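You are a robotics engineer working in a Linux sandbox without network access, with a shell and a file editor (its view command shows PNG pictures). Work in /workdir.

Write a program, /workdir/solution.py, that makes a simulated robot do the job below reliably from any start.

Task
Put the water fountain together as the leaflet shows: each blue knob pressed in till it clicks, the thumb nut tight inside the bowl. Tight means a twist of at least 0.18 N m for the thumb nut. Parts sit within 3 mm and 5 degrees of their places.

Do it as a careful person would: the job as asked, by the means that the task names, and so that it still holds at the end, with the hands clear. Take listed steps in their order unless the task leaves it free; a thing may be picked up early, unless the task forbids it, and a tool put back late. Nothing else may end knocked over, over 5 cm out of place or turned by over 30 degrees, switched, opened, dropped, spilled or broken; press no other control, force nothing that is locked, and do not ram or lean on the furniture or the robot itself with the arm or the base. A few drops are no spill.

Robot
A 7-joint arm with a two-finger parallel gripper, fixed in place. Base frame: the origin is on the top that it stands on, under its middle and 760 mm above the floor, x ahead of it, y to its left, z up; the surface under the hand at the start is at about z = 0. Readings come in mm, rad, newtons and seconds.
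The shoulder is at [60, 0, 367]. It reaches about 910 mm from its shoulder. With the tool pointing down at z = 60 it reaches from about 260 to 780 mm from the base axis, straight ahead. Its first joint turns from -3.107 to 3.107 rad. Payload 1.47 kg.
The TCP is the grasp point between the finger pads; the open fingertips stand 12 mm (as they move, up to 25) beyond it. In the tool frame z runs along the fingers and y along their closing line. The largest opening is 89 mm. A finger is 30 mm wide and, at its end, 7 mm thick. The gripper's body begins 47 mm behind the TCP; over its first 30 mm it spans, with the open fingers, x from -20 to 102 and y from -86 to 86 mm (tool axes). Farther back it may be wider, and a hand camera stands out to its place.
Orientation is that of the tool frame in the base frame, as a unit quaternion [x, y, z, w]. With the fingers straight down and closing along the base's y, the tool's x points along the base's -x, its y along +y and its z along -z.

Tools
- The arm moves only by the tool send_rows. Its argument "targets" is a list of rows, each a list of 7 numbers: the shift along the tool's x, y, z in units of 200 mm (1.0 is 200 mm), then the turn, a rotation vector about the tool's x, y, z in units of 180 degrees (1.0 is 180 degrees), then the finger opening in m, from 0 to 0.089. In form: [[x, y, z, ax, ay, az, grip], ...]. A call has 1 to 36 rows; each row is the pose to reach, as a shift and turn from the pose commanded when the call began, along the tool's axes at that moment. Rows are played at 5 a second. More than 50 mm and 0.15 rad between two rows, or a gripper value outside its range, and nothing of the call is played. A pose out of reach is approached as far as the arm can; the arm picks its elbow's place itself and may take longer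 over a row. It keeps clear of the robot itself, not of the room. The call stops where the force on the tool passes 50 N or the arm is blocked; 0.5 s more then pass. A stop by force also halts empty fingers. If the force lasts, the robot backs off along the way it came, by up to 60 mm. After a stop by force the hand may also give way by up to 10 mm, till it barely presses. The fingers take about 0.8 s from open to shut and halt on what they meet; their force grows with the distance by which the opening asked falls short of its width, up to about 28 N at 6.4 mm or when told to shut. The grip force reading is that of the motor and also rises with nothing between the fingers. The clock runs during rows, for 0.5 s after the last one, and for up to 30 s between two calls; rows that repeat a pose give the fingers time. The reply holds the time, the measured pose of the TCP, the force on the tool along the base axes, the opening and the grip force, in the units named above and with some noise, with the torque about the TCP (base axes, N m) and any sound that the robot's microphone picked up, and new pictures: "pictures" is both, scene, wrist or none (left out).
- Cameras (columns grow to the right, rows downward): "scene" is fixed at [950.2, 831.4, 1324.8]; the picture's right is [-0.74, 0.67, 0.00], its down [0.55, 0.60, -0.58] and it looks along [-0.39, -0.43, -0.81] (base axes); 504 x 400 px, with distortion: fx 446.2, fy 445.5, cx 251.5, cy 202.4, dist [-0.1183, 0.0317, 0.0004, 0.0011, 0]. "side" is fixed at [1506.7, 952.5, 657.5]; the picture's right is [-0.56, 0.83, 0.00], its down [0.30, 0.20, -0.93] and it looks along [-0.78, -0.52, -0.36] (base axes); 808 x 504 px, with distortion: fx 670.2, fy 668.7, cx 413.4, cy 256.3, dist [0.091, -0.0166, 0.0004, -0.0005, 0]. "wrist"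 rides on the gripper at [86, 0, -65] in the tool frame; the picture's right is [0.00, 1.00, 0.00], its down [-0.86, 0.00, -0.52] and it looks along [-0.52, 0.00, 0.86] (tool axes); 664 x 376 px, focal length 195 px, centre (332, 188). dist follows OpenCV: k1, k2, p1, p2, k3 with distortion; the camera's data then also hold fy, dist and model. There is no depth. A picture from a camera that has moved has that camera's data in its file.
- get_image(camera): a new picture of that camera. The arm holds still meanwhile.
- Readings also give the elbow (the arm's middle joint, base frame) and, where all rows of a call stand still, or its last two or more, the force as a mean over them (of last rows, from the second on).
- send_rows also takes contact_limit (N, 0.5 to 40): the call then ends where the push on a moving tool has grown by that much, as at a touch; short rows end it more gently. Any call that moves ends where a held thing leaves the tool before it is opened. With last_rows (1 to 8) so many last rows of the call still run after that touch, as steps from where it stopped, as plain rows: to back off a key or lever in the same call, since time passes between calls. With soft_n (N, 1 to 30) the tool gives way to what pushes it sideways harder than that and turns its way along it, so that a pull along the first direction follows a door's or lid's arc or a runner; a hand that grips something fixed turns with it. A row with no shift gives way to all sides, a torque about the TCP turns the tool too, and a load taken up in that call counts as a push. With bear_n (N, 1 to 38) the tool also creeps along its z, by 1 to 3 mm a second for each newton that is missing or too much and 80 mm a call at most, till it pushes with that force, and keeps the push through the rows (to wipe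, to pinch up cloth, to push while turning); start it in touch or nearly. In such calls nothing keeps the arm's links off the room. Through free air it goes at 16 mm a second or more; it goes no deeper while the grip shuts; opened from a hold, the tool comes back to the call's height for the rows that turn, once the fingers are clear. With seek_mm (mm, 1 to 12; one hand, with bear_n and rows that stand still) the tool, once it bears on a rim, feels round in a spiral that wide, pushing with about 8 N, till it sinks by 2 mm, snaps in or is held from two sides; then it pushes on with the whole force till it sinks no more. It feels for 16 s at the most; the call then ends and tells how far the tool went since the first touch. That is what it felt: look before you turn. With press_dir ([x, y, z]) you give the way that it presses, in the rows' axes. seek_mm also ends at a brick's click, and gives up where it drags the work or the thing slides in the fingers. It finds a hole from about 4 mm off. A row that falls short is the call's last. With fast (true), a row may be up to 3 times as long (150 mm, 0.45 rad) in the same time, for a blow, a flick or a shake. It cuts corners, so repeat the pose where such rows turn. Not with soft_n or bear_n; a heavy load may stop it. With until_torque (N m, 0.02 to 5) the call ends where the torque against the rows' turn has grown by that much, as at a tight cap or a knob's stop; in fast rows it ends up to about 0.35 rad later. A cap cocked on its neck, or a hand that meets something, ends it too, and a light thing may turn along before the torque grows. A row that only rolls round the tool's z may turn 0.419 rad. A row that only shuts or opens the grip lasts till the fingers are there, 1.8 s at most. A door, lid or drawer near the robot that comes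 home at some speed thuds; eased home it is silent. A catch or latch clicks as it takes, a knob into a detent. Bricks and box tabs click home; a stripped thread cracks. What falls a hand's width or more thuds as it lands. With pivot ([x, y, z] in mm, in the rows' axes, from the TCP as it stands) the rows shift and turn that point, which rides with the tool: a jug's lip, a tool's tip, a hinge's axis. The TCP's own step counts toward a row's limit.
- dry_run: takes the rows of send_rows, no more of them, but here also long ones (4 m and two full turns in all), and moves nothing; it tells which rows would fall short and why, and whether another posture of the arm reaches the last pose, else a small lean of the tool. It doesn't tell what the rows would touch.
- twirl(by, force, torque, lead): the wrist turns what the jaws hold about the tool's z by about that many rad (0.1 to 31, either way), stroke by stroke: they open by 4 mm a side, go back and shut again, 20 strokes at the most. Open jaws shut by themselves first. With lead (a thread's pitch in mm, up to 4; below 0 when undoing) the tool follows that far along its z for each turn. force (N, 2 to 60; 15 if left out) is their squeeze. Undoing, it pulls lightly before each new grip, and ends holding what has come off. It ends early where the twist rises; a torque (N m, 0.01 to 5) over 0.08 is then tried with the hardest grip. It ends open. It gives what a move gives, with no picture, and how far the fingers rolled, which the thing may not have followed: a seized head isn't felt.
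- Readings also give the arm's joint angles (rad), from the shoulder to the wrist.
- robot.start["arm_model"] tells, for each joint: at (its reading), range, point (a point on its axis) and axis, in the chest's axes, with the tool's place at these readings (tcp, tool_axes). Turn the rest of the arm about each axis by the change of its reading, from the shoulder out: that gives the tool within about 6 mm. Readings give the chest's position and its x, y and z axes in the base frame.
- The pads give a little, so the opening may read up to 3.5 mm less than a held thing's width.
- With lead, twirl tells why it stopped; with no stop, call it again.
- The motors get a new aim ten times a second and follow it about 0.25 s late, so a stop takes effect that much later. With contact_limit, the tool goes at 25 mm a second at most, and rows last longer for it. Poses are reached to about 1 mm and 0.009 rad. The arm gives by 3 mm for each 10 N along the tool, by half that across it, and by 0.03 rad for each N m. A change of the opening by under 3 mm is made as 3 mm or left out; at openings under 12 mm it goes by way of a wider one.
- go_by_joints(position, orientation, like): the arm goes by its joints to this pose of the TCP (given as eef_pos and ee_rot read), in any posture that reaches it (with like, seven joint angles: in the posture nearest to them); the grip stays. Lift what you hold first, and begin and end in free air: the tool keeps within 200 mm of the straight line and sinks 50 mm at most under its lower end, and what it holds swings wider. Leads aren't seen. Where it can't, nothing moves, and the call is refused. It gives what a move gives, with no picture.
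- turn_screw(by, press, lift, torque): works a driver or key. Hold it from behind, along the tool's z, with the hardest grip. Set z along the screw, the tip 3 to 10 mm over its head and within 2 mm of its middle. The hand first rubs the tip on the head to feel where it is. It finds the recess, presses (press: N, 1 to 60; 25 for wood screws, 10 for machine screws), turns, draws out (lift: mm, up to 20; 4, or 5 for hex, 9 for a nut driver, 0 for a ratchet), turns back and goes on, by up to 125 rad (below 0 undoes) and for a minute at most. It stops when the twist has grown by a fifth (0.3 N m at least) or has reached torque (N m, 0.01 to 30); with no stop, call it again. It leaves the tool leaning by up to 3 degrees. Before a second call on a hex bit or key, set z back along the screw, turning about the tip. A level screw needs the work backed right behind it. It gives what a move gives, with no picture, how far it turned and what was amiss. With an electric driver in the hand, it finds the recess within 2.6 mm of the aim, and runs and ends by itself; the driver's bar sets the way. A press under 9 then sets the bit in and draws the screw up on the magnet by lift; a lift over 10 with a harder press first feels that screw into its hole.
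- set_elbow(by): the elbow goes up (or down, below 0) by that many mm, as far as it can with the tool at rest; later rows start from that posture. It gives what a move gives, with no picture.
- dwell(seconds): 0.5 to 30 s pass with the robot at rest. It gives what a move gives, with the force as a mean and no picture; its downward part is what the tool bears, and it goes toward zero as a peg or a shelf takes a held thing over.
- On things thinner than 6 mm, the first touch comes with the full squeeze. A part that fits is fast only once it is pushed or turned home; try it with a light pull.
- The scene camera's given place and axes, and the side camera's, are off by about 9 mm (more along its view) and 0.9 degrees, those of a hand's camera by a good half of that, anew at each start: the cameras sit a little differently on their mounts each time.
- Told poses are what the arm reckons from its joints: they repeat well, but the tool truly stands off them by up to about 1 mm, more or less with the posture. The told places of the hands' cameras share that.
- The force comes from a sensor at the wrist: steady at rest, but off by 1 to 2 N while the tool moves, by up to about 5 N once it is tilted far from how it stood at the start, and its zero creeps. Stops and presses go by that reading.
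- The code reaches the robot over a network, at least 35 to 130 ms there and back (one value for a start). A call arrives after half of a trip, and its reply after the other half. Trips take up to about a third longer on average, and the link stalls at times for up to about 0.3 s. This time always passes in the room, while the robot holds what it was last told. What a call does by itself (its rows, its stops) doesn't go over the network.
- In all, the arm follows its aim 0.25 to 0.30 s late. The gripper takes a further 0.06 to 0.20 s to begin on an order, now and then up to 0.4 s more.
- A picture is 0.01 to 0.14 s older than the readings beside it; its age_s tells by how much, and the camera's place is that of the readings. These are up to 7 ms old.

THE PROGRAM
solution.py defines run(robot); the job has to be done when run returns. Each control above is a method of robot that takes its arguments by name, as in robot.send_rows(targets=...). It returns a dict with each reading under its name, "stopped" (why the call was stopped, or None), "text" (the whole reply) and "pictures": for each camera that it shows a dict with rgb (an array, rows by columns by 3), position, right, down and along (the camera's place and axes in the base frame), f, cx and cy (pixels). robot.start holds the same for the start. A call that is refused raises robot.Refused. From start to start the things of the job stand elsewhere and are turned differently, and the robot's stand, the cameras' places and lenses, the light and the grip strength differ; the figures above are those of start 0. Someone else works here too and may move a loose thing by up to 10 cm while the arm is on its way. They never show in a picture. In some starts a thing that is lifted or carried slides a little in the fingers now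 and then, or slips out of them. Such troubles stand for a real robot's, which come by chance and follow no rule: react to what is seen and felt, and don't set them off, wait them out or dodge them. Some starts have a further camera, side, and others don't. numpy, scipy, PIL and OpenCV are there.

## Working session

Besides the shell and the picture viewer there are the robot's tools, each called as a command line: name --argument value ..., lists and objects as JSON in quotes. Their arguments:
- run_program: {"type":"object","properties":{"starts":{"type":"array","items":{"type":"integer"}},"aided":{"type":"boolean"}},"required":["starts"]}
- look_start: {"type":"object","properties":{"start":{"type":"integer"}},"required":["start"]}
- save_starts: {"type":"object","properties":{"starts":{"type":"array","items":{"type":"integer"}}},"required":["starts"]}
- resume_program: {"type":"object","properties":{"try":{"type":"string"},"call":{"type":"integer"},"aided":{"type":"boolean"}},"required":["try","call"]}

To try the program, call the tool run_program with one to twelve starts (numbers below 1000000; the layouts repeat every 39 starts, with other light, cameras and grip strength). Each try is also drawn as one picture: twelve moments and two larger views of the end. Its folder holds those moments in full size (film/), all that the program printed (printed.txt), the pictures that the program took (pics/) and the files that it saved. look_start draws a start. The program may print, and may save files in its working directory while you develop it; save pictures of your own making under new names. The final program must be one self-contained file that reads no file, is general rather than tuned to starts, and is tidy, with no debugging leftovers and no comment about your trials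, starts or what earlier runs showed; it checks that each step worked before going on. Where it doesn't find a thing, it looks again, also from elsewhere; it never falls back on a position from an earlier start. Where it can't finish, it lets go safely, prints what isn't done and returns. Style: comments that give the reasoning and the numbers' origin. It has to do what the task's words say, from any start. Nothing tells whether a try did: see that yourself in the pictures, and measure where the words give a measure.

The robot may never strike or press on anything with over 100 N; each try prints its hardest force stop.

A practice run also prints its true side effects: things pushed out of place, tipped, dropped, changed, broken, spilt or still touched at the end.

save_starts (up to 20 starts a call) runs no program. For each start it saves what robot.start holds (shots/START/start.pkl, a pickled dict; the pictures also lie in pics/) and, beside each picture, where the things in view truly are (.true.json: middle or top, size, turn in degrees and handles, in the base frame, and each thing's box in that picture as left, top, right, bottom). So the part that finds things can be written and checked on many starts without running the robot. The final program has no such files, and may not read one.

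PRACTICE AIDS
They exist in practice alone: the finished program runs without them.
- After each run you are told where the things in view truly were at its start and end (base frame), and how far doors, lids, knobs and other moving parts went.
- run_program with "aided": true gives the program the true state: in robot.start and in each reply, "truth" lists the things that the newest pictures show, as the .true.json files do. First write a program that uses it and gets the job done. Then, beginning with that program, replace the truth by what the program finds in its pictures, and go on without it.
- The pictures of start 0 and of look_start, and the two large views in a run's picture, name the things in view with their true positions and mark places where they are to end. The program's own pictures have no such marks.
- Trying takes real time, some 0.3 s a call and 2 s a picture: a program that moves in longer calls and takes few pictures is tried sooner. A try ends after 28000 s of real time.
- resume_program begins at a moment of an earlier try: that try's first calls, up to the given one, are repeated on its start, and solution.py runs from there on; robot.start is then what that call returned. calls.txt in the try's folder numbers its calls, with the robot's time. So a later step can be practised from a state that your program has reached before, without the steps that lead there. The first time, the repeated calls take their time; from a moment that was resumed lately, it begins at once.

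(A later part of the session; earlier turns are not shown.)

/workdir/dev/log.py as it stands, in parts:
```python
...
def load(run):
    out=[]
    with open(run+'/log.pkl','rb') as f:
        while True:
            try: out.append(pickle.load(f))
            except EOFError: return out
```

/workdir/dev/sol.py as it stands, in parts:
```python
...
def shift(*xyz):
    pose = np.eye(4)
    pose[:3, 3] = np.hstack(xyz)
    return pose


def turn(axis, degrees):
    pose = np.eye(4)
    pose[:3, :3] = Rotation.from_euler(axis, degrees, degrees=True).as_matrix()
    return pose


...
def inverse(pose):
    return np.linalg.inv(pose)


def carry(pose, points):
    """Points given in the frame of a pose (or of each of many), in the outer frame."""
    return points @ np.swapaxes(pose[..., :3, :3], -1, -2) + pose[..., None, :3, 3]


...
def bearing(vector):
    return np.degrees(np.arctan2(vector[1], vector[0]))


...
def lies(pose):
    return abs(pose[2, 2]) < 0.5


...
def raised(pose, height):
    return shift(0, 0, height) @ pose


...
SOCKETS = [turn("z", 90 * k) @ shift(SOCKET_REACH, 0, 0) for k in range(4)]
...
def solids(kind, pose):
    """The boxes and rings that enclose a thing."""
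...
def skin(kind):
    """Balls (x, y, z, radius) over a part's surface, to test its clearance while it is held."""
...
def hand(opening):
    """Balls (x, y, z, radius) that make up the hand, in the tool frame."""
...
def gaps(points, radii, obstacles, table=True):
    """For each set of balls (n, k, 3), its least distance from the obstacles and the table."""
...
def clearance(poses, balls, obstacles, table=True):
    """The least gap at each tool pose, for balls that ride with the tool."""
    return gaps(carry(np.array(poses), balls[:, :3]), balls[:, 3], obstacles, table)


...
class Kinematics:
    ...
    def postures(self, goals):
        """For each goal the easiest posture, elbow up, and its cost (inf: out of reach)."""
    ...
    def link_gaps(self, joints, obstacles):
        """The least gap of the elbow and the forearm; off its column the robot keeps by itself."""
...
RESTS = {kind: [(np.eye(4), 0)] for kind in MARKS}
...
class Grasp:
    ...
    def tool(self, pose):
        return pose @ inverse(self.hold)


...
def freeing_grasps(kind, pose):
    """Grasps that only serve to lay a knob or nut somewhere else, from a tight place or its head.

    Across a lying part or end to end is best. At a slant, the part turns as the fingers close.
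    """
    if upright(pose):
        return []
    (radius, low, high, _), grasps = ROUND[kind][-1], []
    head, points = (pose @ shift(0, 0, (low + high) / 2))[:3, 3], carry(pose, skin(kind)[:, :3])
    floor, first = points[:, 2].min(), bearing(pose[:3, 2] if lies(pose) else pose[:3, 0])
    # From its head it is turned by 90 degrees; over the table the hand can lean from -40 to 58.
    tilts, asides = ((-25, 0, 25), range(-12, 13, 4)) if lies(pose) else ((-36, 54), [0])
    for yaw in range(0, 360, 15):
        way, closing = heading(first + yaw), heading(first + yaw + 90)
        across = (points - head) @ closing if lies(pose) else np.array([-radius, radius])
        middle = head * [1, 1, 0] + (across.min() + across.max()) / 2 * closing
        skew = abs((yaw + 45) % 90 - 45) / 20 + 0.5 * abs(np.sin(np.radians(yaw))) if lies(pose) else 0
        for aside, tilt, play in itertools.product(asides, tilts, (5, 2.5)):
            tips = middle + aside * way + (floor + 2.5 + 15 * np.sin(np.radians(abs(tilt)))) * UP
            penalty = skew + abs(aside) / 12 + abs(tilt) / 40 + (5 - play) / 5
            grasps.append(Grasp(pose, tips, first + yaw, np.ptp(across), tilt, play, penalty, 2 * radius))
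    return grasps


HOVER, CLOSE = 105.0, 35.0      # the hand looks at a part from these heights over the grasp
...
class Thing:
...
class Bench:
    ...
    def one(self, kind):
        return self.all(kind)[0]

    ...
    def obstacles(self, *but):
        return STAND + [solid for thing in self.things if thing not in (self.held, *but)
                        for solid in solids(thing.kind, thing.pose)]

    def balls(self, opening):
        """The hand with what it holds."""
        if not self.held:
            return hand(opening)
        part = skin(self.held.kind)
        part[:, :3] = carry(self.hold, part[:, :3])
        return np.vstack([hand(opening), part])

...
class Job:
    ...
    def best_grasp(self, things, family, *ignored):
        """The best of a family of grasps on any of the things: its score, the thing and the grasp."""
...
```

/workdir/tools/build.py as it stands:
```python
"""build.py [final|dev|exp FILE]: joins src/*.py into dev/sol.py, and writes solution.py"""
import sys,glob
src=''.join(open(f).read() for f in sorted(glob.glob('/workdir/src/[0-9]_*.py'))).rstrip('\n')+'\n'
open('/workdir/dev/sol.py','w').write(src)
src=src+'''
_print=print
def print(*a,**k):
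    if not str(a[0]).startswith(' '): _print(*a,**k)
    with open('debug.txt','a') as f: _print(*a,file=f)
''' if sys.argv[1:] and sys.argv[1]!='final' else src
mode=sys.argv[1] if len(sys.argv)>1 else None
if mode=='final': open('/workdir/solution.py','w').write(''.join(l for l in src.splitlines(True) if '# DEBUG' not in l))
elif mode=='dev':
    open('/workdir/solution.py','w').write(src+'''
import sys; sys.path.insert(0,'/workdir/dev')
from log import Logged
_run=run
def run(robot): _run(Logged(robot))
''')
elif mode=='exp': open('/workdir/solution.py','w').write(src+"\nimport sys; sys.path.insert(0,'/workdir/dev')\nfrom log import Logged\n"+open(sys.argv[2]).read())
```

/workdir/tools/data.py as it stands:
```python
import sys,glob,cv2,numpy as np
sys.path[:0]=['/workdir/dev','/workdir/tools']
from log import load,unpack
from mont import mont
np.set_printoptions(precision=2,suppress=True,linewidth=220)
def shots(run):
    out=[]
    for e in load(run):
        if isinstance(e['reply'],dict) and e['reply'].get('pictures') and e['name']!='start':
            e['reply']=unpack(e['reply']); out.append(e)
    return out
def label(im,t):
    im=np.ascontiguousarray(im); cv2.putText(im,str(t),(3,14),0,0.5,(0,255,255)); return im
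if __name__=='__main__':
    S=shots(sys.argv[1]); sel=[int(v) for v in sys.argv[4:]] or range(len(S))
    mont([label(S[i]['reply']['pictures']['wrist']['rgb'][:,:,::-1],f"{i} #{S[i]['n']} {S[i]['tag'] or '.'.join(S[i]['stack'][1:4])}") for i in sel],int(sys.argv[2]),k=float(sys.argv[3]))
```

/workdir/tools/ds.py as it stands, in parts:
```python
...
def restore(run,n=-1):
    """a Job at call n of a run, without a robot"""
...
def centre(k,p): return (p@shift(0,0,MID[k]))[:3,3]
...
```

```bash
cd /workdir && cat src/3_see.py src/4_find.py
```

```text
# ---------------------------------------------------------------------------------- sight

CAMERA_AT = np.array([86.0, 0.0, -65.0])        # in the tool frame


def looking_from(place, yaw, tilt=15.0):
    """The tool pose that puts the camera at a place. At this tilt it sees 28 degrees ahead."""
    return pointing_down(place, yaw, tilt) @ shift(-CAMERA_AT)


def wood_colour(picture):
    """The table's colour in this light: the mean of the warmer, but not the warmest, pixels."""
    pixels = cv2.blur(picture["rgb"], (3, 3))[:220:3, ::3].reshape(-1, 3) + 1.0
    warmth = pixels[:, 0] / pixels[:, 2]
    low, high = np.percentile(warmth, [55, 90])
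    wood = pixels[(warmth >= low) & (warmth <= high)].mean(0)
    return wood / wood.sum()


# Each level is 0 on wood and about 1 on its material. Measured (cool, rosy): steel, marble and
# glass (0.3, -0.1), blue (1.2, -0.3), brass (-0.4, 0.1), cork (-0.1, 0.1).
LEVELS = {"grey": lambda cool, rosy, dark: (cool - 2 * rosy) / 0.45,
          "blue": lambda cool, rosy, dark: (cool - 0.5) / 0.5,
          "brass": lambda cool, rosy, dark: (-cool - 0.08) / 0.22,
          "cork": lambda cool, rosy, dark: (rosy + 0.2 * np.minimum(cool, 0) - 0.01) / 0.06,
          "dark": lambda cool, rosy, dark: dark / 0.5}


class View:
    """One picture of the hand camera, with the places of the camera and the fingers."""

    def __init__(self, picture, tool, opening, wood, mount):
        self.told = shift(picture["position"])
        self.told[:3, :3] = Rotation.from_matrix(np.transpose(
            [picture["right"], picture["down"], picture["along"]])).as_matrix()
        self.camera, self.tool, self.opening = self.told @ mount, tool, opening
        self.focal, self.middle = picture["f"], np.array([picture["cx"], picture["cy"]]) - 0.5
        rgb = cv2.GaussianBlur(picture["rgb"].astype(np.float32), (0, 0), 0.6)
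        self.size = np.array(rgb.shape[1::-1])
        # Colours are taken against the wood's, which cancels the light's cast. The floor
        # under the brightness keeps the noise of dark pixels, as between the planks, small.
        self.light = rgb.sum(2) + 0.15 * np.percentile(rgb.sum(2), 70)
        red, green, blue = np.moveaxis(rgb / wood.astype(np.float32) / self.light[..., None], 2, 0)
        self.cool, shade = blue - (red + green) / 2, np.log(self.light)
        self.hues = self.cool, red - green, cv2.GaussianBlur(shade, (0, 0), 10) - shade
        self.shares, self.covered = {}, np.zeros(rgb.shape[:2], np.uint8)

    def past(self, covers):
        """This view without the pixels that some convex sets of points cover."""
        view = copy.copy(self)
        view.covered = self.covered.copy()
        for points in covers:
            points = points[(points - self.camera[:3, 3]) @ self.camera[:3, 2] > 10]
            if len(points) > 2:
                corners = cv2.convexHull(self.project(points).round().astype(np.int32))
                cv2.fillConvexPoly(view.covered, corners, 1)
        return view

    def level(self, colour, pixels):
        return LEVELS[colour](*(sample(hue, pixels) for hue in self.hues))

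    def share(self, colour, blur, pixels):
        """How much of each pixel's neighbourhood has this colour, from 0 to 1."""
        if (colour, blur) not in self.shares:   # kept as bytes, to save memory
            share = cv2.GaussianBlur(np.clip(LEVELS[colour](*self.hues), 0, 1), (0, 0), blur)
            self.shares[colour, blur] = cv2.convertScaleAbs(share, alpha=255)
        return sample(self.shares[colour, blur], pixels) / np.float32(255)

    def project(self, points):
        local = (points - self.camera[:3, 3]) @ self.camera[:3, :3]
        return local[..., :2] / np.maximum(local[..., 2:], 1) * self.focal + self.middle

    def shows(self, points):
        """Which points lie in the picture, not covered and not behind the hand."""
        pixels = self.project(points)
        column, row = np.moveaxis(np.clip(pixels + 0.5, 0, self.size - 1).astype(int), -1, 0)
        seen = ((pixels > 3) & (pixels < self.size - 4)).all(-1) & (self.covered[row, column] == 0)
        seen &= (points - self.camera[:3, 3]) @ self.camera[:3, 2] > 20
        eye = (self.camera[:3, 3] - self.tool[:3, 3]) @ self.tool[:3, :3]
        rays = (points - self.camera[:3, 3]) @ self.tool[:3, :3]
        for x in np.linspace(-16, 16, 7):       # where each ray passes through the fingers' width
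            part = (x - eye[0]) / np.minimum(rays[..., 0], -1e-6)
            aside = np.abs(eye[1] + part * rays[..., 1]) - self.opening / 2
            back = fingertip(self.opening) - eye[2] - part * rays[..., 2]
            thick = np.interp(back, [8, 12, 34, 55], [9, 13, 14, 45])
            seen &= (part > 1) | (back < -2) | ((back < 48) & ((aside < -1.5) | (aside > thick)))
        return seen

    def steepness(self, points):
        return -unit(points - self.camera[:3, 3])[..., 2]


def sample(image, pixels):
    """An image's values at an (n, m, 2) array of places."""
    return cv2.remap(image, pixels.astype(np.float32), None, cv2.INTER_LINEAR,
                     borderMode=cv2.BORDER_REPLICATE)


def table_grid(step, height=0.0):
    """Points over the part of the table that the arm works on."""
    x, y = np.meshgrid(np.arange(-80, 780, step), np.arange(-700, 860, step), indexing="ij")
    return np.dstack([x, y, np.full(x.shape, height)]).astype(float)


def calibrate(views):
    """Finds how the camera truly sits on the hand, which is up to about 10 mm off the told.

    Laid onto the table, all pictures must show the planks and their grain in the same places.
    That takes pictures from two heights and with the hand turned both ways.
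    """
    mount, bare = np.eye(4), []
    for view in views:
        other = (np.abs(cv2.medianBlur(view.cool, 5) - 0.03) > 0.17).astype(np.uint8)
        other = cv2.dilate(cv2.morphologyEx(other, cv2.MORPH_OPEN, np.ones((5, 5))), np.ones((13, 13)))
        bare.append(1 - other.astype(np.float32))
    for step, blur in [(6, 1.7)] * 4 + [(4, 1.2)] * 6 + [(2.5, 1.0)] * 6:
        grid, shades, weights, effects = table_grid(step), [], [], []
        grid = grid[grid[:, 0, 0] > 160][:, np.abs(grid[0, :, 1] - 100) < 520]
        for view, wood in zip(views, bare):
            view.camera = view.told @ mount
            pixels, rays = view.project(grid), grid - view.camera[:3, 3]
            smooth = cv2.GaussianBlur(view.light, (0, 0), 0.5 * step * view.focal / view.camera[2, 3])
            flat = sample(smooth, pixels)
            shade = cv2.GaussianBlur(flat, (0, 0), blur) / cv2.GaussianBlur(flat, (0, 0), 3 * blur)
            usable = view.shows(grid) & (view.steepness(grid) > 0.6) & (sample(wood, pixels) > 0.99)
            by_x, by_y = np.gradient(shade, step)
            slope = np.dstack([by_x, by_y, -(by_x * rays[..., 0] + by_y * rays[..., 1]) / rays[..., 2]])
            axes = view.camera[:3, :3]
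            effect = -np.dstack([slope @ axes, np.radians(np.cross(rays, slope) @ axes)])
            weights.append(cv2.erode(usable.astype(np.float32), np.ones((7, 7))))
            effects.append(effect[weights[-1] > 0])
            shades.append(shade)
        shades, weights = np.array(shades), np.array(weights)
        for _ in range(2):                      # the second time, what disagrees counts less
            misfit = shades - (weights * shades).sum(0) / (weights.sum(0) + 1e-6)
            weights = weights / (1 + (misfit / 0.14) ** 2)
        # Least squares on how each picture's shade changes with the mount against the mean one.
        means, stiffness, pull = np.zeros((*grid.shape[:2], 6)), 1e-4 * np.eye(6), 0
        for weight, effect in zip(weights / (weights.sum(0) + 1e-6), effects):
            means[weight > 0] += weight[weight > 0, None] * effect
        for weight, effect, off in zip(weights, effects, misfit):
            used = weight > 0
            weighted = (effect - means[used]).T * weight[used]
            stiffness, pull = stiffness + weighted @ (effect - means[used]), pull + weighted @ off[used]
        mount = mount @ nudge(-1.3 * np.linalg.solve(stiffness, pull))
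    for view in views:
        view.camera = view.told @ mount
    return mount


def lathe(*profile, at=np.eye(4)):
    """Corner points of a convex turned piece, from its (radius, height) pairs."""
    around = np.radians(np.arange(0, 360, 6))
    return carry(at, np.array([(r * np.cos(a), r * np.sin(a), z) for r, z in profile for a in around]))


def block(half_x, half_y, bottom, top, at=np.eye(4)):
    return carry(at, np.array(list(itertools.product((-half_x, half_x), (-half_y, half_y), (bottom, top)))))


def outline(pieces, pose, view):
    """Visible points on the outlines of convex pieces: colour, place, pixel, outward normal."""
    drawn = []
    for colour, corners in pieces:
        points = carry(pose, corners)
        pixels = view.project(points)
        order = cv2.convexHull(pixels.astype(np.float32), returnPoints=False)[:, 0]
        loop = np.append(order, order[0])
        sides = np.diff(pixels[loop], axis=0)
        normals = unit(sides[:, ::-1] * [1, -1])
        run = np.append(0, np.cumsum(np.linalg.norm(sides, axis=1)))
        count = int(np.clip(run[-1] / 2.5, 12, 110))
        at = (np.arange(count) + 0.5) * run[-1] / count
        places = np.stack([np.interp(at, run, points[loop, k]) for k in range(3)], 1)
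        drawn.append((colour, np.linalg.norm(points.mean(0) - view.camera[:3, 3]), pixels[order],
                      normals, places, normals[np.searchsorted(run, at).clip(1, len(order)) - 1]))
    found = []
    for piece in drawn:
        colour, distance, _, _, places, outward = piece
        pixels, keep = view.project(places), view.shows(places)
        for other in drawn:
            if other is not piece and (other[0] == colour or other[1] < distance):
                beyond = (pixels + outward) @ other[3].T - (other[2] * other[3]).sum(1)
                keep &= beyond.max(1) > 0
        if colour and keep.any():
            found.append((colour, places[keep], pixels[keep], outward[keep]))
    return found


class Edges:
    """A part's outline points of one colour in one view, and how they move with the part."""

    def __init__(self, view, colour, outlines, frame):
        self.view, self.colour = view, colour
        places, self.pixels, self.outward = (
            np.vstack([found[k] for found in outlines if found[0] == colour]) for k in (1, 2, 3))
        axes = frame[:3, :3].T
        moves = [np.broadcast_to(axis, places.shape) for axis in axes]
        moves += [np.radians(np.cross(axis, places - frame[:3, 3])) for axis in axes]
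        self.rates = (view.project(places + 0.01 * np.array(moves)) - self.pixels) / 0.01

    def contrast(self, trials, blur):
        """For each trial move, how much more of the colour lies inside than outside."""
        pixels, aside = self.pixels + np.tensordot(trials, self.rates, 1), self.outward * (1.5 * blur + 0.5)
        inside, outside = (self.view.share(self.colour, blur, pixels + way * aside) for way in (-1, 1))
        return (inside - outside).sum(1)

    def offsets(self, reach):
        """How far out the picture's edge lies from each point (pixels), and its strength."""
        steps = np.arange(-reach, reach + 0.01, 0.25)
        pixels = self.pixels[:, None] + steps[:, None] * self.outward[:, None]
        inside, outside = (self.view.level(self.colour, pixels + way * self.outward[:, None])
                           for way in (-0.75, 0.75))
        drop = np.maximum(inside - outside, 0)
        peak = np.maximum(drop - 0.6 * drop.max(1, keepdims=True), 0) + 1e-9
        return peak @ steps / peak.sum(1), np.minimum(drop.max(1) / 0.4, 1)


def edges_of(pieces, pose, views, frame):
    found = []
    for view in views:
        outlines = outline(pieces, pose, view)
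        found += [Edges(view, colour, outlines, frame) for colour in sorted({o[0] for o in outlines})]
    return found


def match(edges, trials, blur):
    """The mean contrast at each trial move, about 0.5 to 1 for a part that is there.

    Each colour counts alike, so that a small piece can tell similar parts apart.
    """
    groups = [[e for e in edges if e.colour == colour] for colour in sorted({e.colour for e in edges})]
    scores = [sum(e.contrast(trials, blur) for e in group) / (sum(len(e.pixels) for e in group) + 4)
              for group in groups]
    return np.mean(scores, 0) if scores else np.zeros(len(trials))


def likeness(pieces, pose, views, blur=0.7):
    return match(edges_of(pieces, pose, views, pose), np.zeros((1, 6)), blur)[0]


TRIALS = np.vstack([np.zeros(6), np.random.default_rng(0).uniform(-1, 1, (3000, 6))])


def fit(pieces, pose, views, frame, spans, polish=True):
    """Moves a pose until the pieces' outlines lie on the pictures' edges; returns it and its match.

    It may shift along and turn about the frame's axes, by about the six spans (mm, degrees).
    """
    spans, moved = np.array(spans, float), np.zeros(6)
    trials = TRIALS[:int(min(len(TRIALS), 8 ** np.count_nonzero(spans)))] * spans

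    def current():
        return frame @ nudge(moved) @ inverse(frame) @ pose

    def edges():
        return edges_of(pieces, current(), views, frame @ shift(moved[:3]))

    for scale, blur in ((1, 2.0), (0.35, 1.0)):
        moved += scale * trials[match(edges(), scale * trials, blur).argmax()]
    for reach in (3, 2.5, 2, 2) if polish else ():
        # Least squares across the edges. The spans hold what the pictures leave open.
        stiffness = np.diag(4 / np.maximum(spans, 1e-4) ** 2)
        pull = -stiffness @ moved
        for group in edges():
            offset, strength = group.offsets(reach)
            across = (group.rates * group.outward).sum(-1)
            weighted = across * strength / (1 + (offset / (0.4 * reach)) ** 2)
            stiffness, pull = stiffness + weighted @ across.T, pull + weighted @ offset
        moved += np.linalg.solve(stiffness, pull)
    return current(), likeness(pieces, current(), views)


# ----------------------------------------------------------------------- what parts look like

def rod(start, end, radius):
    """Corner points of a round bar in the x-z plane."""
    return np.vstack([lathe((radius, 0), at=shift(x, 0, z) @ turn("y", 90))[::6] for x, z in (start, end)])


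# Convex pieces and their colours, measured from close pictures. A piece with no colour only
# hides what is behind it. The sides of steel parts mirror the wood, so only their tops count.
RIM = [("grey", lathe((72, 0), (72, 17), (69, 20)))]
LOOKS = {
    "foot": RIM + [("", lathe((14, 30), (14, 110))), ("", lathe((18, 110), (18, 114.5))),
                   ("brass", block(6.8, 6.8, 114.5, 136)), ("brass", lathe((4, 136), (4, 159), (3, 160)))],
    "cross": [("grey", lathe((20, 32), (20, 36.5), (18.5, 38)))] + [
        ("grey", carry(socket @ shift(-SOCKET_REACH, 0, 0), piece)) for socket in SOCKETS for piece in (
            rod((20, 26.5), (50, 31.5), 3.7), rod((50, 31.5), (82, 26.5), 3.7),
            lathe((10.3, 36), (9.5, 38), at=shift(SOCKET_REACH, 0, 0)))],
    "knob": [("blue", lathe((9.5, 16), (11.3, 18.5), (11.3, 31), (8.5, 34))),
             ("brass", lathe((7.5, 12), (7.5, 16))), ("brass", lathe((3.5, 0), (4.5, 1), (4.5, 12)))],
    "washer": [("cork", lathe((21, 0), (21, 8))), ("dark", lathe((4.8, 8)))],
    "bowl": [("grey", lathe((64, 62), (64, 75)))],      # under its band it is as clear as air
    "nut": [("brass", lathe((17, 0), (17, 4))), ("brass", lathe((9.5, 4), (9.5, 29))),
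            ("brass", lathe((12, 29), (14.5, 31.5), (14.5, 47), (12.5, 49)))],
    "sieve": [("grey", lathe((66, 16), (66, 18)))],
    "lid": [("grey", lathe((66, 6), (60, 18), (48, 30), (30, 40), (12, 44))),
            ("blue", lathe((9, 45), (11.5, 50), (11.5, 59), (9, 63), (4, 65)))],
    "holder": [("cork", block(105, 22, 0, 20))] + [
        ("dark", block(5.2, 5.2, 20, 20.1, shift(x * HOLE_PITCH, 0, 0))) for x in (-1.5, -0.5, 0.5, 1.5)],
    "leaflet": [("grey", block(LEAFLET_WIDTH / 2, 1, 0, LEAFLET_LENGTH, turn("x", -LEAFLET_LEAN)))],
}

# The round patch by which each part is first noticed: its colour, height in the part and radius.
MARKS = {"foot": ("grey", 18, 72), "cross": ("grey", 37, 20), "knob": ("blue", 25, 11),
         "washer": ("cork", 7, 21), "bowl": ("grey", 70, 64), "nut": ("brass", 25, 17),
         "sieve": ("grey", 17, 66), "lid": ("blue", 56, 11)}


def lying(kind, height, slope=0.0):
    """A part on its side, with its mark over the origin and its top towards +x."""
    return shift(0, 0, height) @ turn("y", 90 + slope) @ shift(0, 0, -MARKS[kind][1])


def on_its_head(kind):
    return shift(0, 0, ROUND[kind][-1][2]) @ turn("x", 180)


# The ways in which a part can rest on a level, and the turn after which each looks the same.
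RESTS = {kind: [(np.eye(4), 0)] for kind in MARKS}
RESTS["cross"] = [(np.eye(4), 90)]
RESTS["knob"] = [(lying("knob", 11.3), 360), (on_its_head("knob"), 0)]
RESTS["nut"] = [(lying("nut", 15.5, 3), 360), (np.eye(4), 0), (on_its_head("nut"), 0)]
IN_HOLDER = (shift(0, 0, 8), 0)         # a knob with its stem in one of the holes


def looks(kind, pose):
    """The pieces to look for; the head of an upright knob hides the rest of it."""
    return LOOKS[kind][:1] if kind == "knob" and upright(pose) else LOOKS[kind]


def mark_of(kind, pose):
    return (pose @ shift(0, 0, MARKS[kind][1] if kind in MARKS else 0))[:3, 3]


def plan_view(views, colour, height, step):
    """The share of a colour at each place of a level, the steepest view counting the most."""
    grid = table_grid(step, height)
    total, weights = 0, 1e-3
    for view in views:
        weight = view.shows(grid) * np.maximum(view.steepness(grid), 0) ** 4
        total = total + weight * view.share(colour, 0.7, view.project(grid))
        weights = weights + weight
    return (total / weights).astype(np.float32)


def peaks(scores, step, spacing, count):
    """The best places of a map made on table_grid, at least spacing apart."""
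    grid, scores, found = table_grid(step)[..., :2], scores.copy(), []
    for _ in range(count):
        best = np.unravel_index(scores.argmax(), scores.shape)
        if scores[best] < 0.04:         # a knob on its head, the faintest thing, gives 0.07
            break
        found.append(grid[best].copy())
        scores[np.linalg.norm(grid - grid[best], axis=2) < spacing] = 0
    return found


def patch_scores(plan, inner, outer):
    """How much more of a colour lies within one mask than within another, at each place."""
    return cv2.filter2D(plan, -1, inner / inner.sum() - outer / outer.sum())


def best_rest(kind, place, views, rests, known=np.eye(4)):
    """The pose and match of a part whose mark is within 8 mm of the place, however it rests.

    Of the yaws at which it looks the same, it gets the one nearest to a known pose's.
    """
    tries, first = [], bearing(known[:3, 2] if lies(known) else known[:3, 0])
    for rest, period in rests:
        for yaw in first + np.arange(-period / 2, period / 2 or 1, 22.5):
            pose = shift(place, 0) @ turn("z", yaw) @ rest
            spans = (8, 8, 0, 0, 0, 14 if period else 0)
            tries.append(fit(looks(kind, pose), pose, views, shift(place, 0), spans, polish=False) + (period,))
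    pose, _, period = max(tries, key=lambda found: found[1])
    for spans in ((3, 3, 0, 0, 0, 10 if period else 0), (2, 2, 0, 0, 0, 8 if period else 0)):
        pose, score = fit(looks(kind, pose), pose, views, shift(mark_of(kind, pose)), spans)
    return pose, score


def true_rest(pose, views):
    """A knob lies level on its head, or else tipped by 20 degrees with its stem's end on the table."""
    frame = shift(mark_of("knob", pose)) @ turn("z", bearing(pose[:3, 2]))
    level = inverse(frame) @ pose
    found = frame @ shift(0, 0, 0.7) @ turn("y", -10) @ level
    for spans in ((3, 3, 1, 0, 14, 8), (2, 2, 1, 0, 10, 5)):
        found = fit(LOOKS["knob"], found, views, frame, spans)[0]
    print(" pitch", round(np.degrees(np.arcsin(found[2, 2]))), np.round((mark_of("knob", found) - frame[:3, 3]) @ frame[:3, :3], 1))      # DEBUG
    # The fit gives up to 7 degrees for a level one and 9 or more for a tipped one; between them
    # lies a compromise, whose error the socket forgives.
    tipped = np.interp(np.degrees(np.arcsin(found[2, 2])), [4, 12], [0, 1])
    return frame @ nudge(tipped * np.array([1, 0, 1.5, 0, -20, 0])) @ level


def gauge(kind, pose, views):
    """How far over a pose a part is seen to be (from -6 to 30 mm), and its match there."""
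    pieces, rises = looks(kind, pose), np.arange(-6, 30, 1.5)
    scores = [likeness(pieces, raised(pose, rise), views, 1.2) for rise in rises]
    found, score = fit(pieces, raised(pose, rises[np.argmax(scores)]), views, pose, (3, 3, 3, 0, 0, 0))
    return found[2, 3] - pose[2, 3], score


def centred(kind, pose, views):
    """A pose shifted, by up to 20 mm on its level, to where the part is seen."""
    return fit(looks(kind, pose), pose, views, pose, (20, 20, 0, 0, 0, 0))[0]


def steepest(views, place):
    """The two views that look down on a place best; at a slant the table's sheen looks grey."""
    point = np.array([place])
    seeing = [view for view in views if view.shows(point)[0]]
    return sorted(seeing, key=lambda view: (view.camera[2, 3] - place[2]) / view.steepness(point)[0] ** 4)[:2]


def likely_places(kind, views, count, floor=0.0, middle=(0, 0), reach=np.inf):
    """Where on a level, within reach of a middle, a part's mark may be; the likeliest first."""
    colour, _, radius = MARKS[kind]
    height, step = floor + mark_of(kind, RESTS[kind][0][0])[2], 3
    x, y = np.mgrid[-33:34, -33:34] * step
    across, plan = np.hypot(x, y), plan_view(views, colour, height, step)
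    masks = [(across <= radius, (across > radius + 3) & (across < radius + 14))]
    if kind == "cross":                 # its hub alone is too like any grey corner
        asides = [np.abs(np.dstack([x, y]) @ turn("z", yaw)[:2, :2]).min(2) for yaw in range(0, 90, 5)]
        masks = [((aside < 5) & (across < 98), (np.abs(aside - 16) < 4) & (across < 98)) for aside in asides]
    scores = np.max([patch_scores(plan, inner, outer) for inner, outer in masks], 0)
    scores[np.linalg.norm(table_grid(step)[..., :2] - middle, axis=2) > reach] = 0
    return [np.append(place, height) for place in peaks(scores, step, max(radius, 20), count)]


def search_long(kind, views):
    """The pose and match of the holder, by its row of holes, or of the leaflet, by its lower edge."""
    step = 3 if kind == "holder" else 8
    plan = plan_view(views, *(("dark", 20) if kind == "holder" else ("grey", 0)), step)
    x, y = np.mgrid[-36:37, -36:37] * step
    tries = []
    for yaw in range(0, 180 if kind == "holder" else 360, 3):
        along, back = np.moveaxis(np.dstack([x, y]) @ turn("z", yaw)[:2, :2], 2, 0)
        if kind == "holder":
            inner = (np.abs(np.abs(np.abs(along) - HOLE_PITCH) - HOLE_PITCH / 2) < 5) & (np.abs(back) < 5)
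            outer = (np.abs(along) < 100) & (np.abs(back) < 5) & ~inner
        else:
            inner = (np.abs(along) < LEAFLET_WIDTH / 2) & (back > 0) & (back < 40)
            outer = (np.abs(along) < LEAFLET_WIDTH / 2 + 30) & (back > -30) & (back < 30) & ~inner
        scores = patch_scores(plan, inner, outer)
        tries += [(scores.max(), yaw, place) for place in peaks(scores, step, 0, 1)]
    found = [(None, 0.0)]
    for _, yaw, place in sorted(tries, key=lambda one: -one[0])[:3]:
        # A knob in the holder or a knot in the table may put its row of holes off by one.
        for along in (0, -HOLE_PITCH, HOLE_PITCH) if kind == "holder" else [0]:
            frame = shift(place, 0) @ turn("z", yaw) @ shift(along, 0, 0)
            seeing = steepest(views, np.append(place, 0)) if kind == "holder" else views
            found.append(fit(LOOKS[kind], frame, seeing, frame, (2 * step, 2 * step, 0, 0, 0, 3)))
    return max(found, key=lambda one: one[1])


def spigot_yaw(place, views):
    """How the foot's square spigot is turned, from the edges of its top as seen from above."""
    x, y = np.mgrid[-40:41, -40:41] * 0.3
    grid, total = np.dstack([x + place[0], y + place[1], np.full(x.shape, 136.0)]), 0
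    for view in views:
        by_x, by_y = np.gradient(cv2.GaussianBlur(sample(view.cool, view.project(grid)), (0, 0), 1.5))
        slopes = (by_x + 1j * by_y)[np.abs(np.hypot(x, y) - 8) < 2.5]
        # Four times their angle is the same for all four sides.
        total += (slopes ** 4 / (np.abs(slopes) ** 2 + 1e-12)).sum()
    return np.degrees(np.angle(total)) / 4


def hulls(kind, pose):
    """Convex sets of points that cover a thing in a picture; the flat holder hides nothing."""
    pieces = [lathe((radius, bottom), (radius, top)) for radius, bottom, top, _ in ROUND.get(kind, [])]
    if kind in ("cross", "leaflet"):
        pieces += [corners for _, corners in LOOKS[kind]]
    return [carry(pose, corners) for corners in pieces]
```

```bash
cd /workdir && cat > /tmp/u1.py <<'EOF'
import sys; sys.path.insert(0,'/workdir/tools')
from ds import *
J=restore('/workdir/runs/042_start444',330); B=J.bench
for t in B.things: print(t.kind,t.seated,t.pose[:3,3].round(),round(bearing(t.pose[:3,2] if lies(t.pose) else t.pose[:3,0])))
foot=B.one('foot'); cross=B.one('cross')
base=[foot,cross]
knobs=[Thing('knob',raised(cross.pose,26)@s) for s in SOCKETS]
for k in knobs:k.seated=True
t0=time.time()
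for withk in (1,):
  for r in (88,100,115,130,145):
    row=''
    for th in (0,10,20,30,45):
        n=''
        for yaw in (0,60,120,180,240,300):
            p=cross.pose@turn('z',th+90)@shift(r,0,-99)@turn('z',yaw)@RESTS['knob'][0][0]
            if gaps(carry(p,skin('knob')[:,:3])[None],np.zeros(1),solids('foot',foot.pose),False)[0]<0: n+=' '; continue
            t=Thing('knob',p); B.things=base+knobs*withk+[t]
            n+='L' if J.best_grasp([t],leaning_grasps)[1] else 'f' if J.best_grasp([t],freeing_grasps)[1] else '#'
        row+=n+' | '
    print(withk,r,row,round(time.time()-t0))
EOF
python /tmp/u1.py
```

```text
leaflet False [148. 458.  -0.] 73
foot True [315.  48.   0.] -3
cross True [315.  48.  99.] -3
knob True [407.  42. 125.] -153
knob True [310. -44. 125.] 177
lid False [431. 163.   0.] 0
bowl False [ 246. -329.    0.] 0
sieve False [385. 326.   0.] 0
nut False [ 345. -436.   17.] 83
holder False [279. 351.   0.] 90
washer False [ 395. -259.   -0.] 0
knob True [321. 140. 125.] -123
knob False [345. 142.  11.] 138
1 88  ##### |  ##### |  fffff |  fffff |  fffff |  53
1 100 ###### | f#ff#f | ffffff | Lfffff | Lfffff |  113
1 115 ffffff | ffffff | ffffff | Lfffff | LffLfL |  174
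1 130 fLffff | ffffff | Lfffff | Lfffff | LffLfL |  234
1 145 LLffff | LLffff | LLffff | LfLLfL | LffLfL |  279
```

```bash
cd /workdir && cat > /tmp/u2.py <<'EOF'
import sys; sys.path.insert(0,'/workdir/tools')
from ds import *
J=restore('/workdir/runs/042_start444',330); B=J.bench
foot=B.one('foot'); cross=B.one('cross')
base=[foot,cross]
knobs=[Thing('knob',raised(cross.pose,26)@s) for s in SOCKETS]
for k in knobs:k.seated=True
import inspect
src=inspect.getsource(sol.freeing_grasps).replace('(-25, 0, 25)','(-38,-25, 0, 25,55)')
exec(src,sol.__dict__)
def ok(t):
    G=sol.freeing_grasps(t.kind,t.pose); obs=B.obstacles(t)
    tools=np.array([g.tool(t.pose) for g in G]); op=np.array([g.opening for g in G]); res=[]
    for o in set(op):
        P=tools[op==o]; balls=hand(o)
        idx=np.arange(len(P))
        for part in (0,.2,.45,.7,1):
            if len(idx): idx=idx[clearance(P[idx]@shift(0,0,-part*HOVER),balls,obs,table=False)>=1]
        if len(idx): idx=idx[clearance(P[idx],balls[balls[:,3]>15],[])>4]
        if len(idx):
            j,c=J.arm.model.postures(P[idx]); c[J.arm.model.link_gaps(j,obs)<0]=np.inf
            res+=[(round(np.degrees(np.arcsin(p[2,0]))),ci) for p,ci in zip(P[idx],c) if np.isfinite(ci)]
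    return res
t0=time.time()
for withk in (1,):
  for r in (88,95,103):
    row=''
    for th in (0,5,10):
        n=''
        for yaw in (0,60,120,180,240,300):
            p=cross.pose@turn('z',th+90)@shift(r,0,-99)@turn('z',yaw)@RESTS['knob'][0][0]
            if gaps(carry(p,skin('knob')[:,:3])[None],np.zeros(1),solids('foot',foot.pose),False)[0]<0: n+='   '; continue
            t=Thing('knob',p); B.things=base+knobs*withk+[t]
            R=ok(t); n+='%3d'%len(R)
            if R and th==0: print(r,yaw,sorted({a for a,b in R}))
        row+=n+' | '
    print(withk,r,row,round(time.time()-t0))
EOF
python /tmp/u2.py; cat > /tmp/u3.py <<'EOF'
import sys; sys.path.insert(0,'/workdir/tools')
import glob,json,numpy as np
R=[]
for f in sorted(glob.glob('/workdir/shots/*/*/*scene*.true.json')+glob.glob('/workdir/shots/*/*scene*.true.json')):
    T=json.load(open(f)); T=T if isinstance(T,list) else T.get('things',T)
    foot=[t for t in T if t['name']=='fountain foot']
    if not foot: continue
    c=np.array(foot[0]['centre'][:2])
    d=[(round(np.linalg.norm(np.array(t['centre'][:2])-c)),t['name']) for t in T if t['name'] in('tap knob','thumb nut','cork washer')]
    R.append(min(d))
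print(sorted(R)[:12],len(R))
EOF
python /tmp/u3.py
```

```text
88 60 [-38, 55]
88 120 [-38, 55]
88 180 [-38, 55]
88 240 [-38, 55]
88 300 [-38, 55]
1 88     28 33 32 31 28 |     24 27 27 34 29 |     20 25 26 37 34 |  18
95 60 [-38, 55]
95 120 [-38, 55]
95 180 [-38, 55]
95 240 [-38, 55]
95 300 [-38, 55]
1 95     63 78 79 73 67 |     61 69 73 71 65 |     52 65 58 70 60 |  37
103 0 [-38, 55]
103 60 [-38, 55]
103 120 [-38, 55]
103 180 [-38, 55]
103 240 [-38, 55]
103 300 [-38, 55]
1 103 104119142145138120 | 105108116123123113 | 100102123122124107 |  62
[(129, 'tap knob'), (133, 'tap knob'), (137, 'tap knob'), (145, 'tap knob'), (147, 'tap knob'), (150, 'tap knob'), (151, 'tap knob'), (152, 'tap knob'), (152, 'tap knob'), (154, 'tap knob'), (155, 'tap knob'), (156, 'tap knob')] 39
```

```bash
cd /workdir; cat dev/resume.py; cat dev/exp_res.py; ls dev; cat tools/sub.py; python tools/tr.py runs/042_start444 328 345 | cut -c1-220
```

```text
"""a Job at call n of a logged run, on a live (resumed) robot"""
import log as _log
def resumed(robot,run,n,G):
    L=[e for e in _log.load('/workdir/runs/'+run) if isinstance(e['reply'],dict)]
    e=[e for e in L if e['n']==n][0]
    now=robot.start
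    robot.start={**L[0]['reply'],**{k:v for k,v in now.items() if k not in('chest position',)}}
    robot.start['arm_model']=L[0]['reply']['arm_model']
    J=G['Job'](robot); B=J.bench; st=e['state']; B.mount,B.wood,B.hold=st['mount'],st['wood'],st['hold']
    for k,p,s,h in st['things']:
        t=G['Thing'](k,p); t.seated=s; B.things.append(t)
        if h: B.held=t
    if B.held:
        J.arm.grip=0.0; J.arm.holding=J.arm.width
        J.grasp=G['top_grasps'](B.held.kind,G['np'].eye(4))[0]
    return J

from resume import resumed
def run(robot):
    job=resumed(Logged(robot),'RUN',CALL,globals())
    job.fasten(job.bring())
    for k in ('sieve',): job.put_on(k)
    job.withdraw()
__pycache__
base0.py
cal0.py
exp_cock.py
exp_head.py
exp_nut.py
exp_res.py
exp_survey.py
inject.py
kin0.py
log.py
ref_mount.pkl
resume.py
sol.py
worlds.pkl
def sub(f,a,b):
    f='/workdir/'+f; s=open(f).read(); assert s.count(a)==1,(f,a,s.count(a)); open(f,'w').write(s.replace(a,b))
def cut(f,a,z,b):
    """replace from a up to (not including) z"""
    f='/workdir/'+f; s=open(f).read(); i=s.index(a); j=s.index(z,i+1) if z else len(s); open(f,'w').write(s[:i]+b+s[j:])
328 564s look_from.look.send  [245.  156.5 136.2] F [ 0.1 -0.5  0.6] w 34.8  foot[-0.4 -0.9 -0. ] t0 y0.5
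329 566s travel.line.send  [244.2 156.2 226.7] F [ 0.3 -0.5  0.4] w 34.8  
330 567s take.go.travel  [322.  181.6 226.4] F [ 1.1 -0.2  0.6] w 34.8  
331 568s travel.line.send  [320.9 181.  136.3] F [ 0.3 -0.4  0.5] w 34.8  
332 570s take.jaws.send  [320.9 180.9 136.4] F [ 0.6 -0.4  0.3] w 40.8  
333 570s take.look.send  [320.9 180.9 136.4] F [ 0.7 -0.4  0.3] w 40.8  foot[-0.4 -0.9 -0. ] t0 y0.5
334 571s take.line.send  [322.  181.4 136.3] F [ 0.3 -0.3  0.4] w 40.8  
335 577s take.line.send {'contact_limit': 6} [322.  181.5  65.9] F [ 0.3 -0.5  0.5] w 40.8  
336 577s take.look.send  [322.  181.5  66.1] F [ 0.3 -0.4  0.6] w 40.8  foot[-0.4 -0.9 -0. ] t0 y0.5
337 578s take.line.send  [322.2 181.6  66.1] F [ 0.3 -0.3  0.5] w 40.8  
338 581s take.line.send {'contact_limit': 6} [322.2 181.4  31.5] F [ 0.7 -0.3  0.4] w 40.8  
339 583s take.jaws.send  [323.  183.3  34.6] F [0.1 0.4 5.4] w 16.8  
340 584s let_go.jaws.send  [322.5 183.4  34.3] F [0.5 0.2 2.8] w 24.8  
341 587s let_go.line.send  [322.5 181.3 136.5] F [ 0.3 -0.4  0.1] w 24.8  
342 589s look_from.go.travel  [335.8 352.2 226.7] F [ 0.1 -0.6  0.6] w 24.8  
343 591s look_from.go.travel  [266.6 503.1 344.8] F [ 0.5 -0.4  0.4] w 24.8  
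344 592s look_from.look.send  [266.6 503.1 344.7] F [ 0.5 -0.5  0.4] w 24.8  foot[-0.4 -0.9 -0. ] t0 y0.5
345 594s look_from.go.travel  [334.4 229.4 344.8] F [ 0.6 -0.7  0.2] w 24.8  
```

```bash
cd /workdir && cat dev/exp_head.py; cat > /tmp/u4.py <<'EOF'
import sys; sys.path.insert(0,'/workdir/tools')
from ds import *
J=restore('/workdir/runs/042_start444',338); B=J.bench
T=J.arm.pose
k=[t for t in B.things if t.kind=='knob' and not t.seated][0]
print(np.round(inverse(T)@k.pose,2)); print('head in tool',(inverse(T)@k.pose@shift(0,0,25))[:3,3].round(1),'tilt',np.degrees(np.arcsin(T[2,0])))
L=[e for e in load('/workdir/runs/042_start444') if e['n']==336][0]
for t in L['reply']['truth']:
    if t['name']=='tap knob': print(t['centre'],t['yaw'],t['tilt'])
print(centre('knob',k.pose),bearing(-k.pose[:3,2]))
EOF
python /tmp/u4.py; ls runs | tail -50 | tr '\n' ' '
```

```text
_choose=Job.choose
todo={'knob':2,'nut':1}
def choose(self,kind):
    if todo.get(kind):
        def fam(kind,pose):
            if not lies(pose): return []
            head=(pose@shift(0,0,25 if kind=='knob' else 39))[:3,3]
            return [Grasp(pose,head*[1,1,0]+14.5*UP,bearing(pose[:3,2]),22.6 if kind=='knob' else 29,54)]+[Grasp(pose,head*[1,1,0]+11.5*UP,bearing(-pose[:3,2]),22.6 if kind=='knob' else 29,-36)]
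        _,thing,grasp=self.best_grasp(self.bench.all(kind,seated=False),fam)
        if thing: return thing,grasp,on_its_head(kind)
    return _choose(self,kind)
Job.choose=choose
_lay=Job.lay_down
def lay_down(self,rest):
    kind=self.bench.held.kind
    _lay(self,rest)
    if rest[2,2]<-.9:
        todo[kind]-=1; raise Trouble('STOOD ON HEAD')
Job.lay_down=lay_down
_run=run
def run(robot): _run(Logged(robot))
[[  0.42  -0.45   0.79 -31.68]
 [ -0.    -0.87  -0.5   11.32]
 [  0.91   0.21  -0.37  37.08]
 [  0.     0.     0.     1.  ]]
head in tool [-12.1  -1.1  27.9] tilt -24.978577028974073
[407.0, 42.0, 142.0] 27.0 0
[333.0, 153.0, 12.0] -49.0 90
[310.0, -45.0, 142.0] 0.0 0
[321.0, 139.0, 142.0] 71.0 0
[332.55 153.48  11.3 ] -45.327580307038275
028_start266 028_start267 028_start269 028_start270 028_start271 028_start272 029_start275 029_start276 029_start295 030_start266 030_start300 030_start301 030_start302 030_start303 030_start304 031_start312 031_start313 031_start314 031_start316 031_start317 031_start318 032_start314 033_start314 034_start314 034_start316 034_start319 034_start320 035_start314 036_start319 037_start319 038_start319 039_start399 039_start400 039_start401 039_start402 039_start403 039_start404 040_start401 041_start410 041_start413 041_start414 041_start415 041_start416 041_start440 042_start444 042_start445 042_start446 042_start447 042_start448 042_start450 
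```

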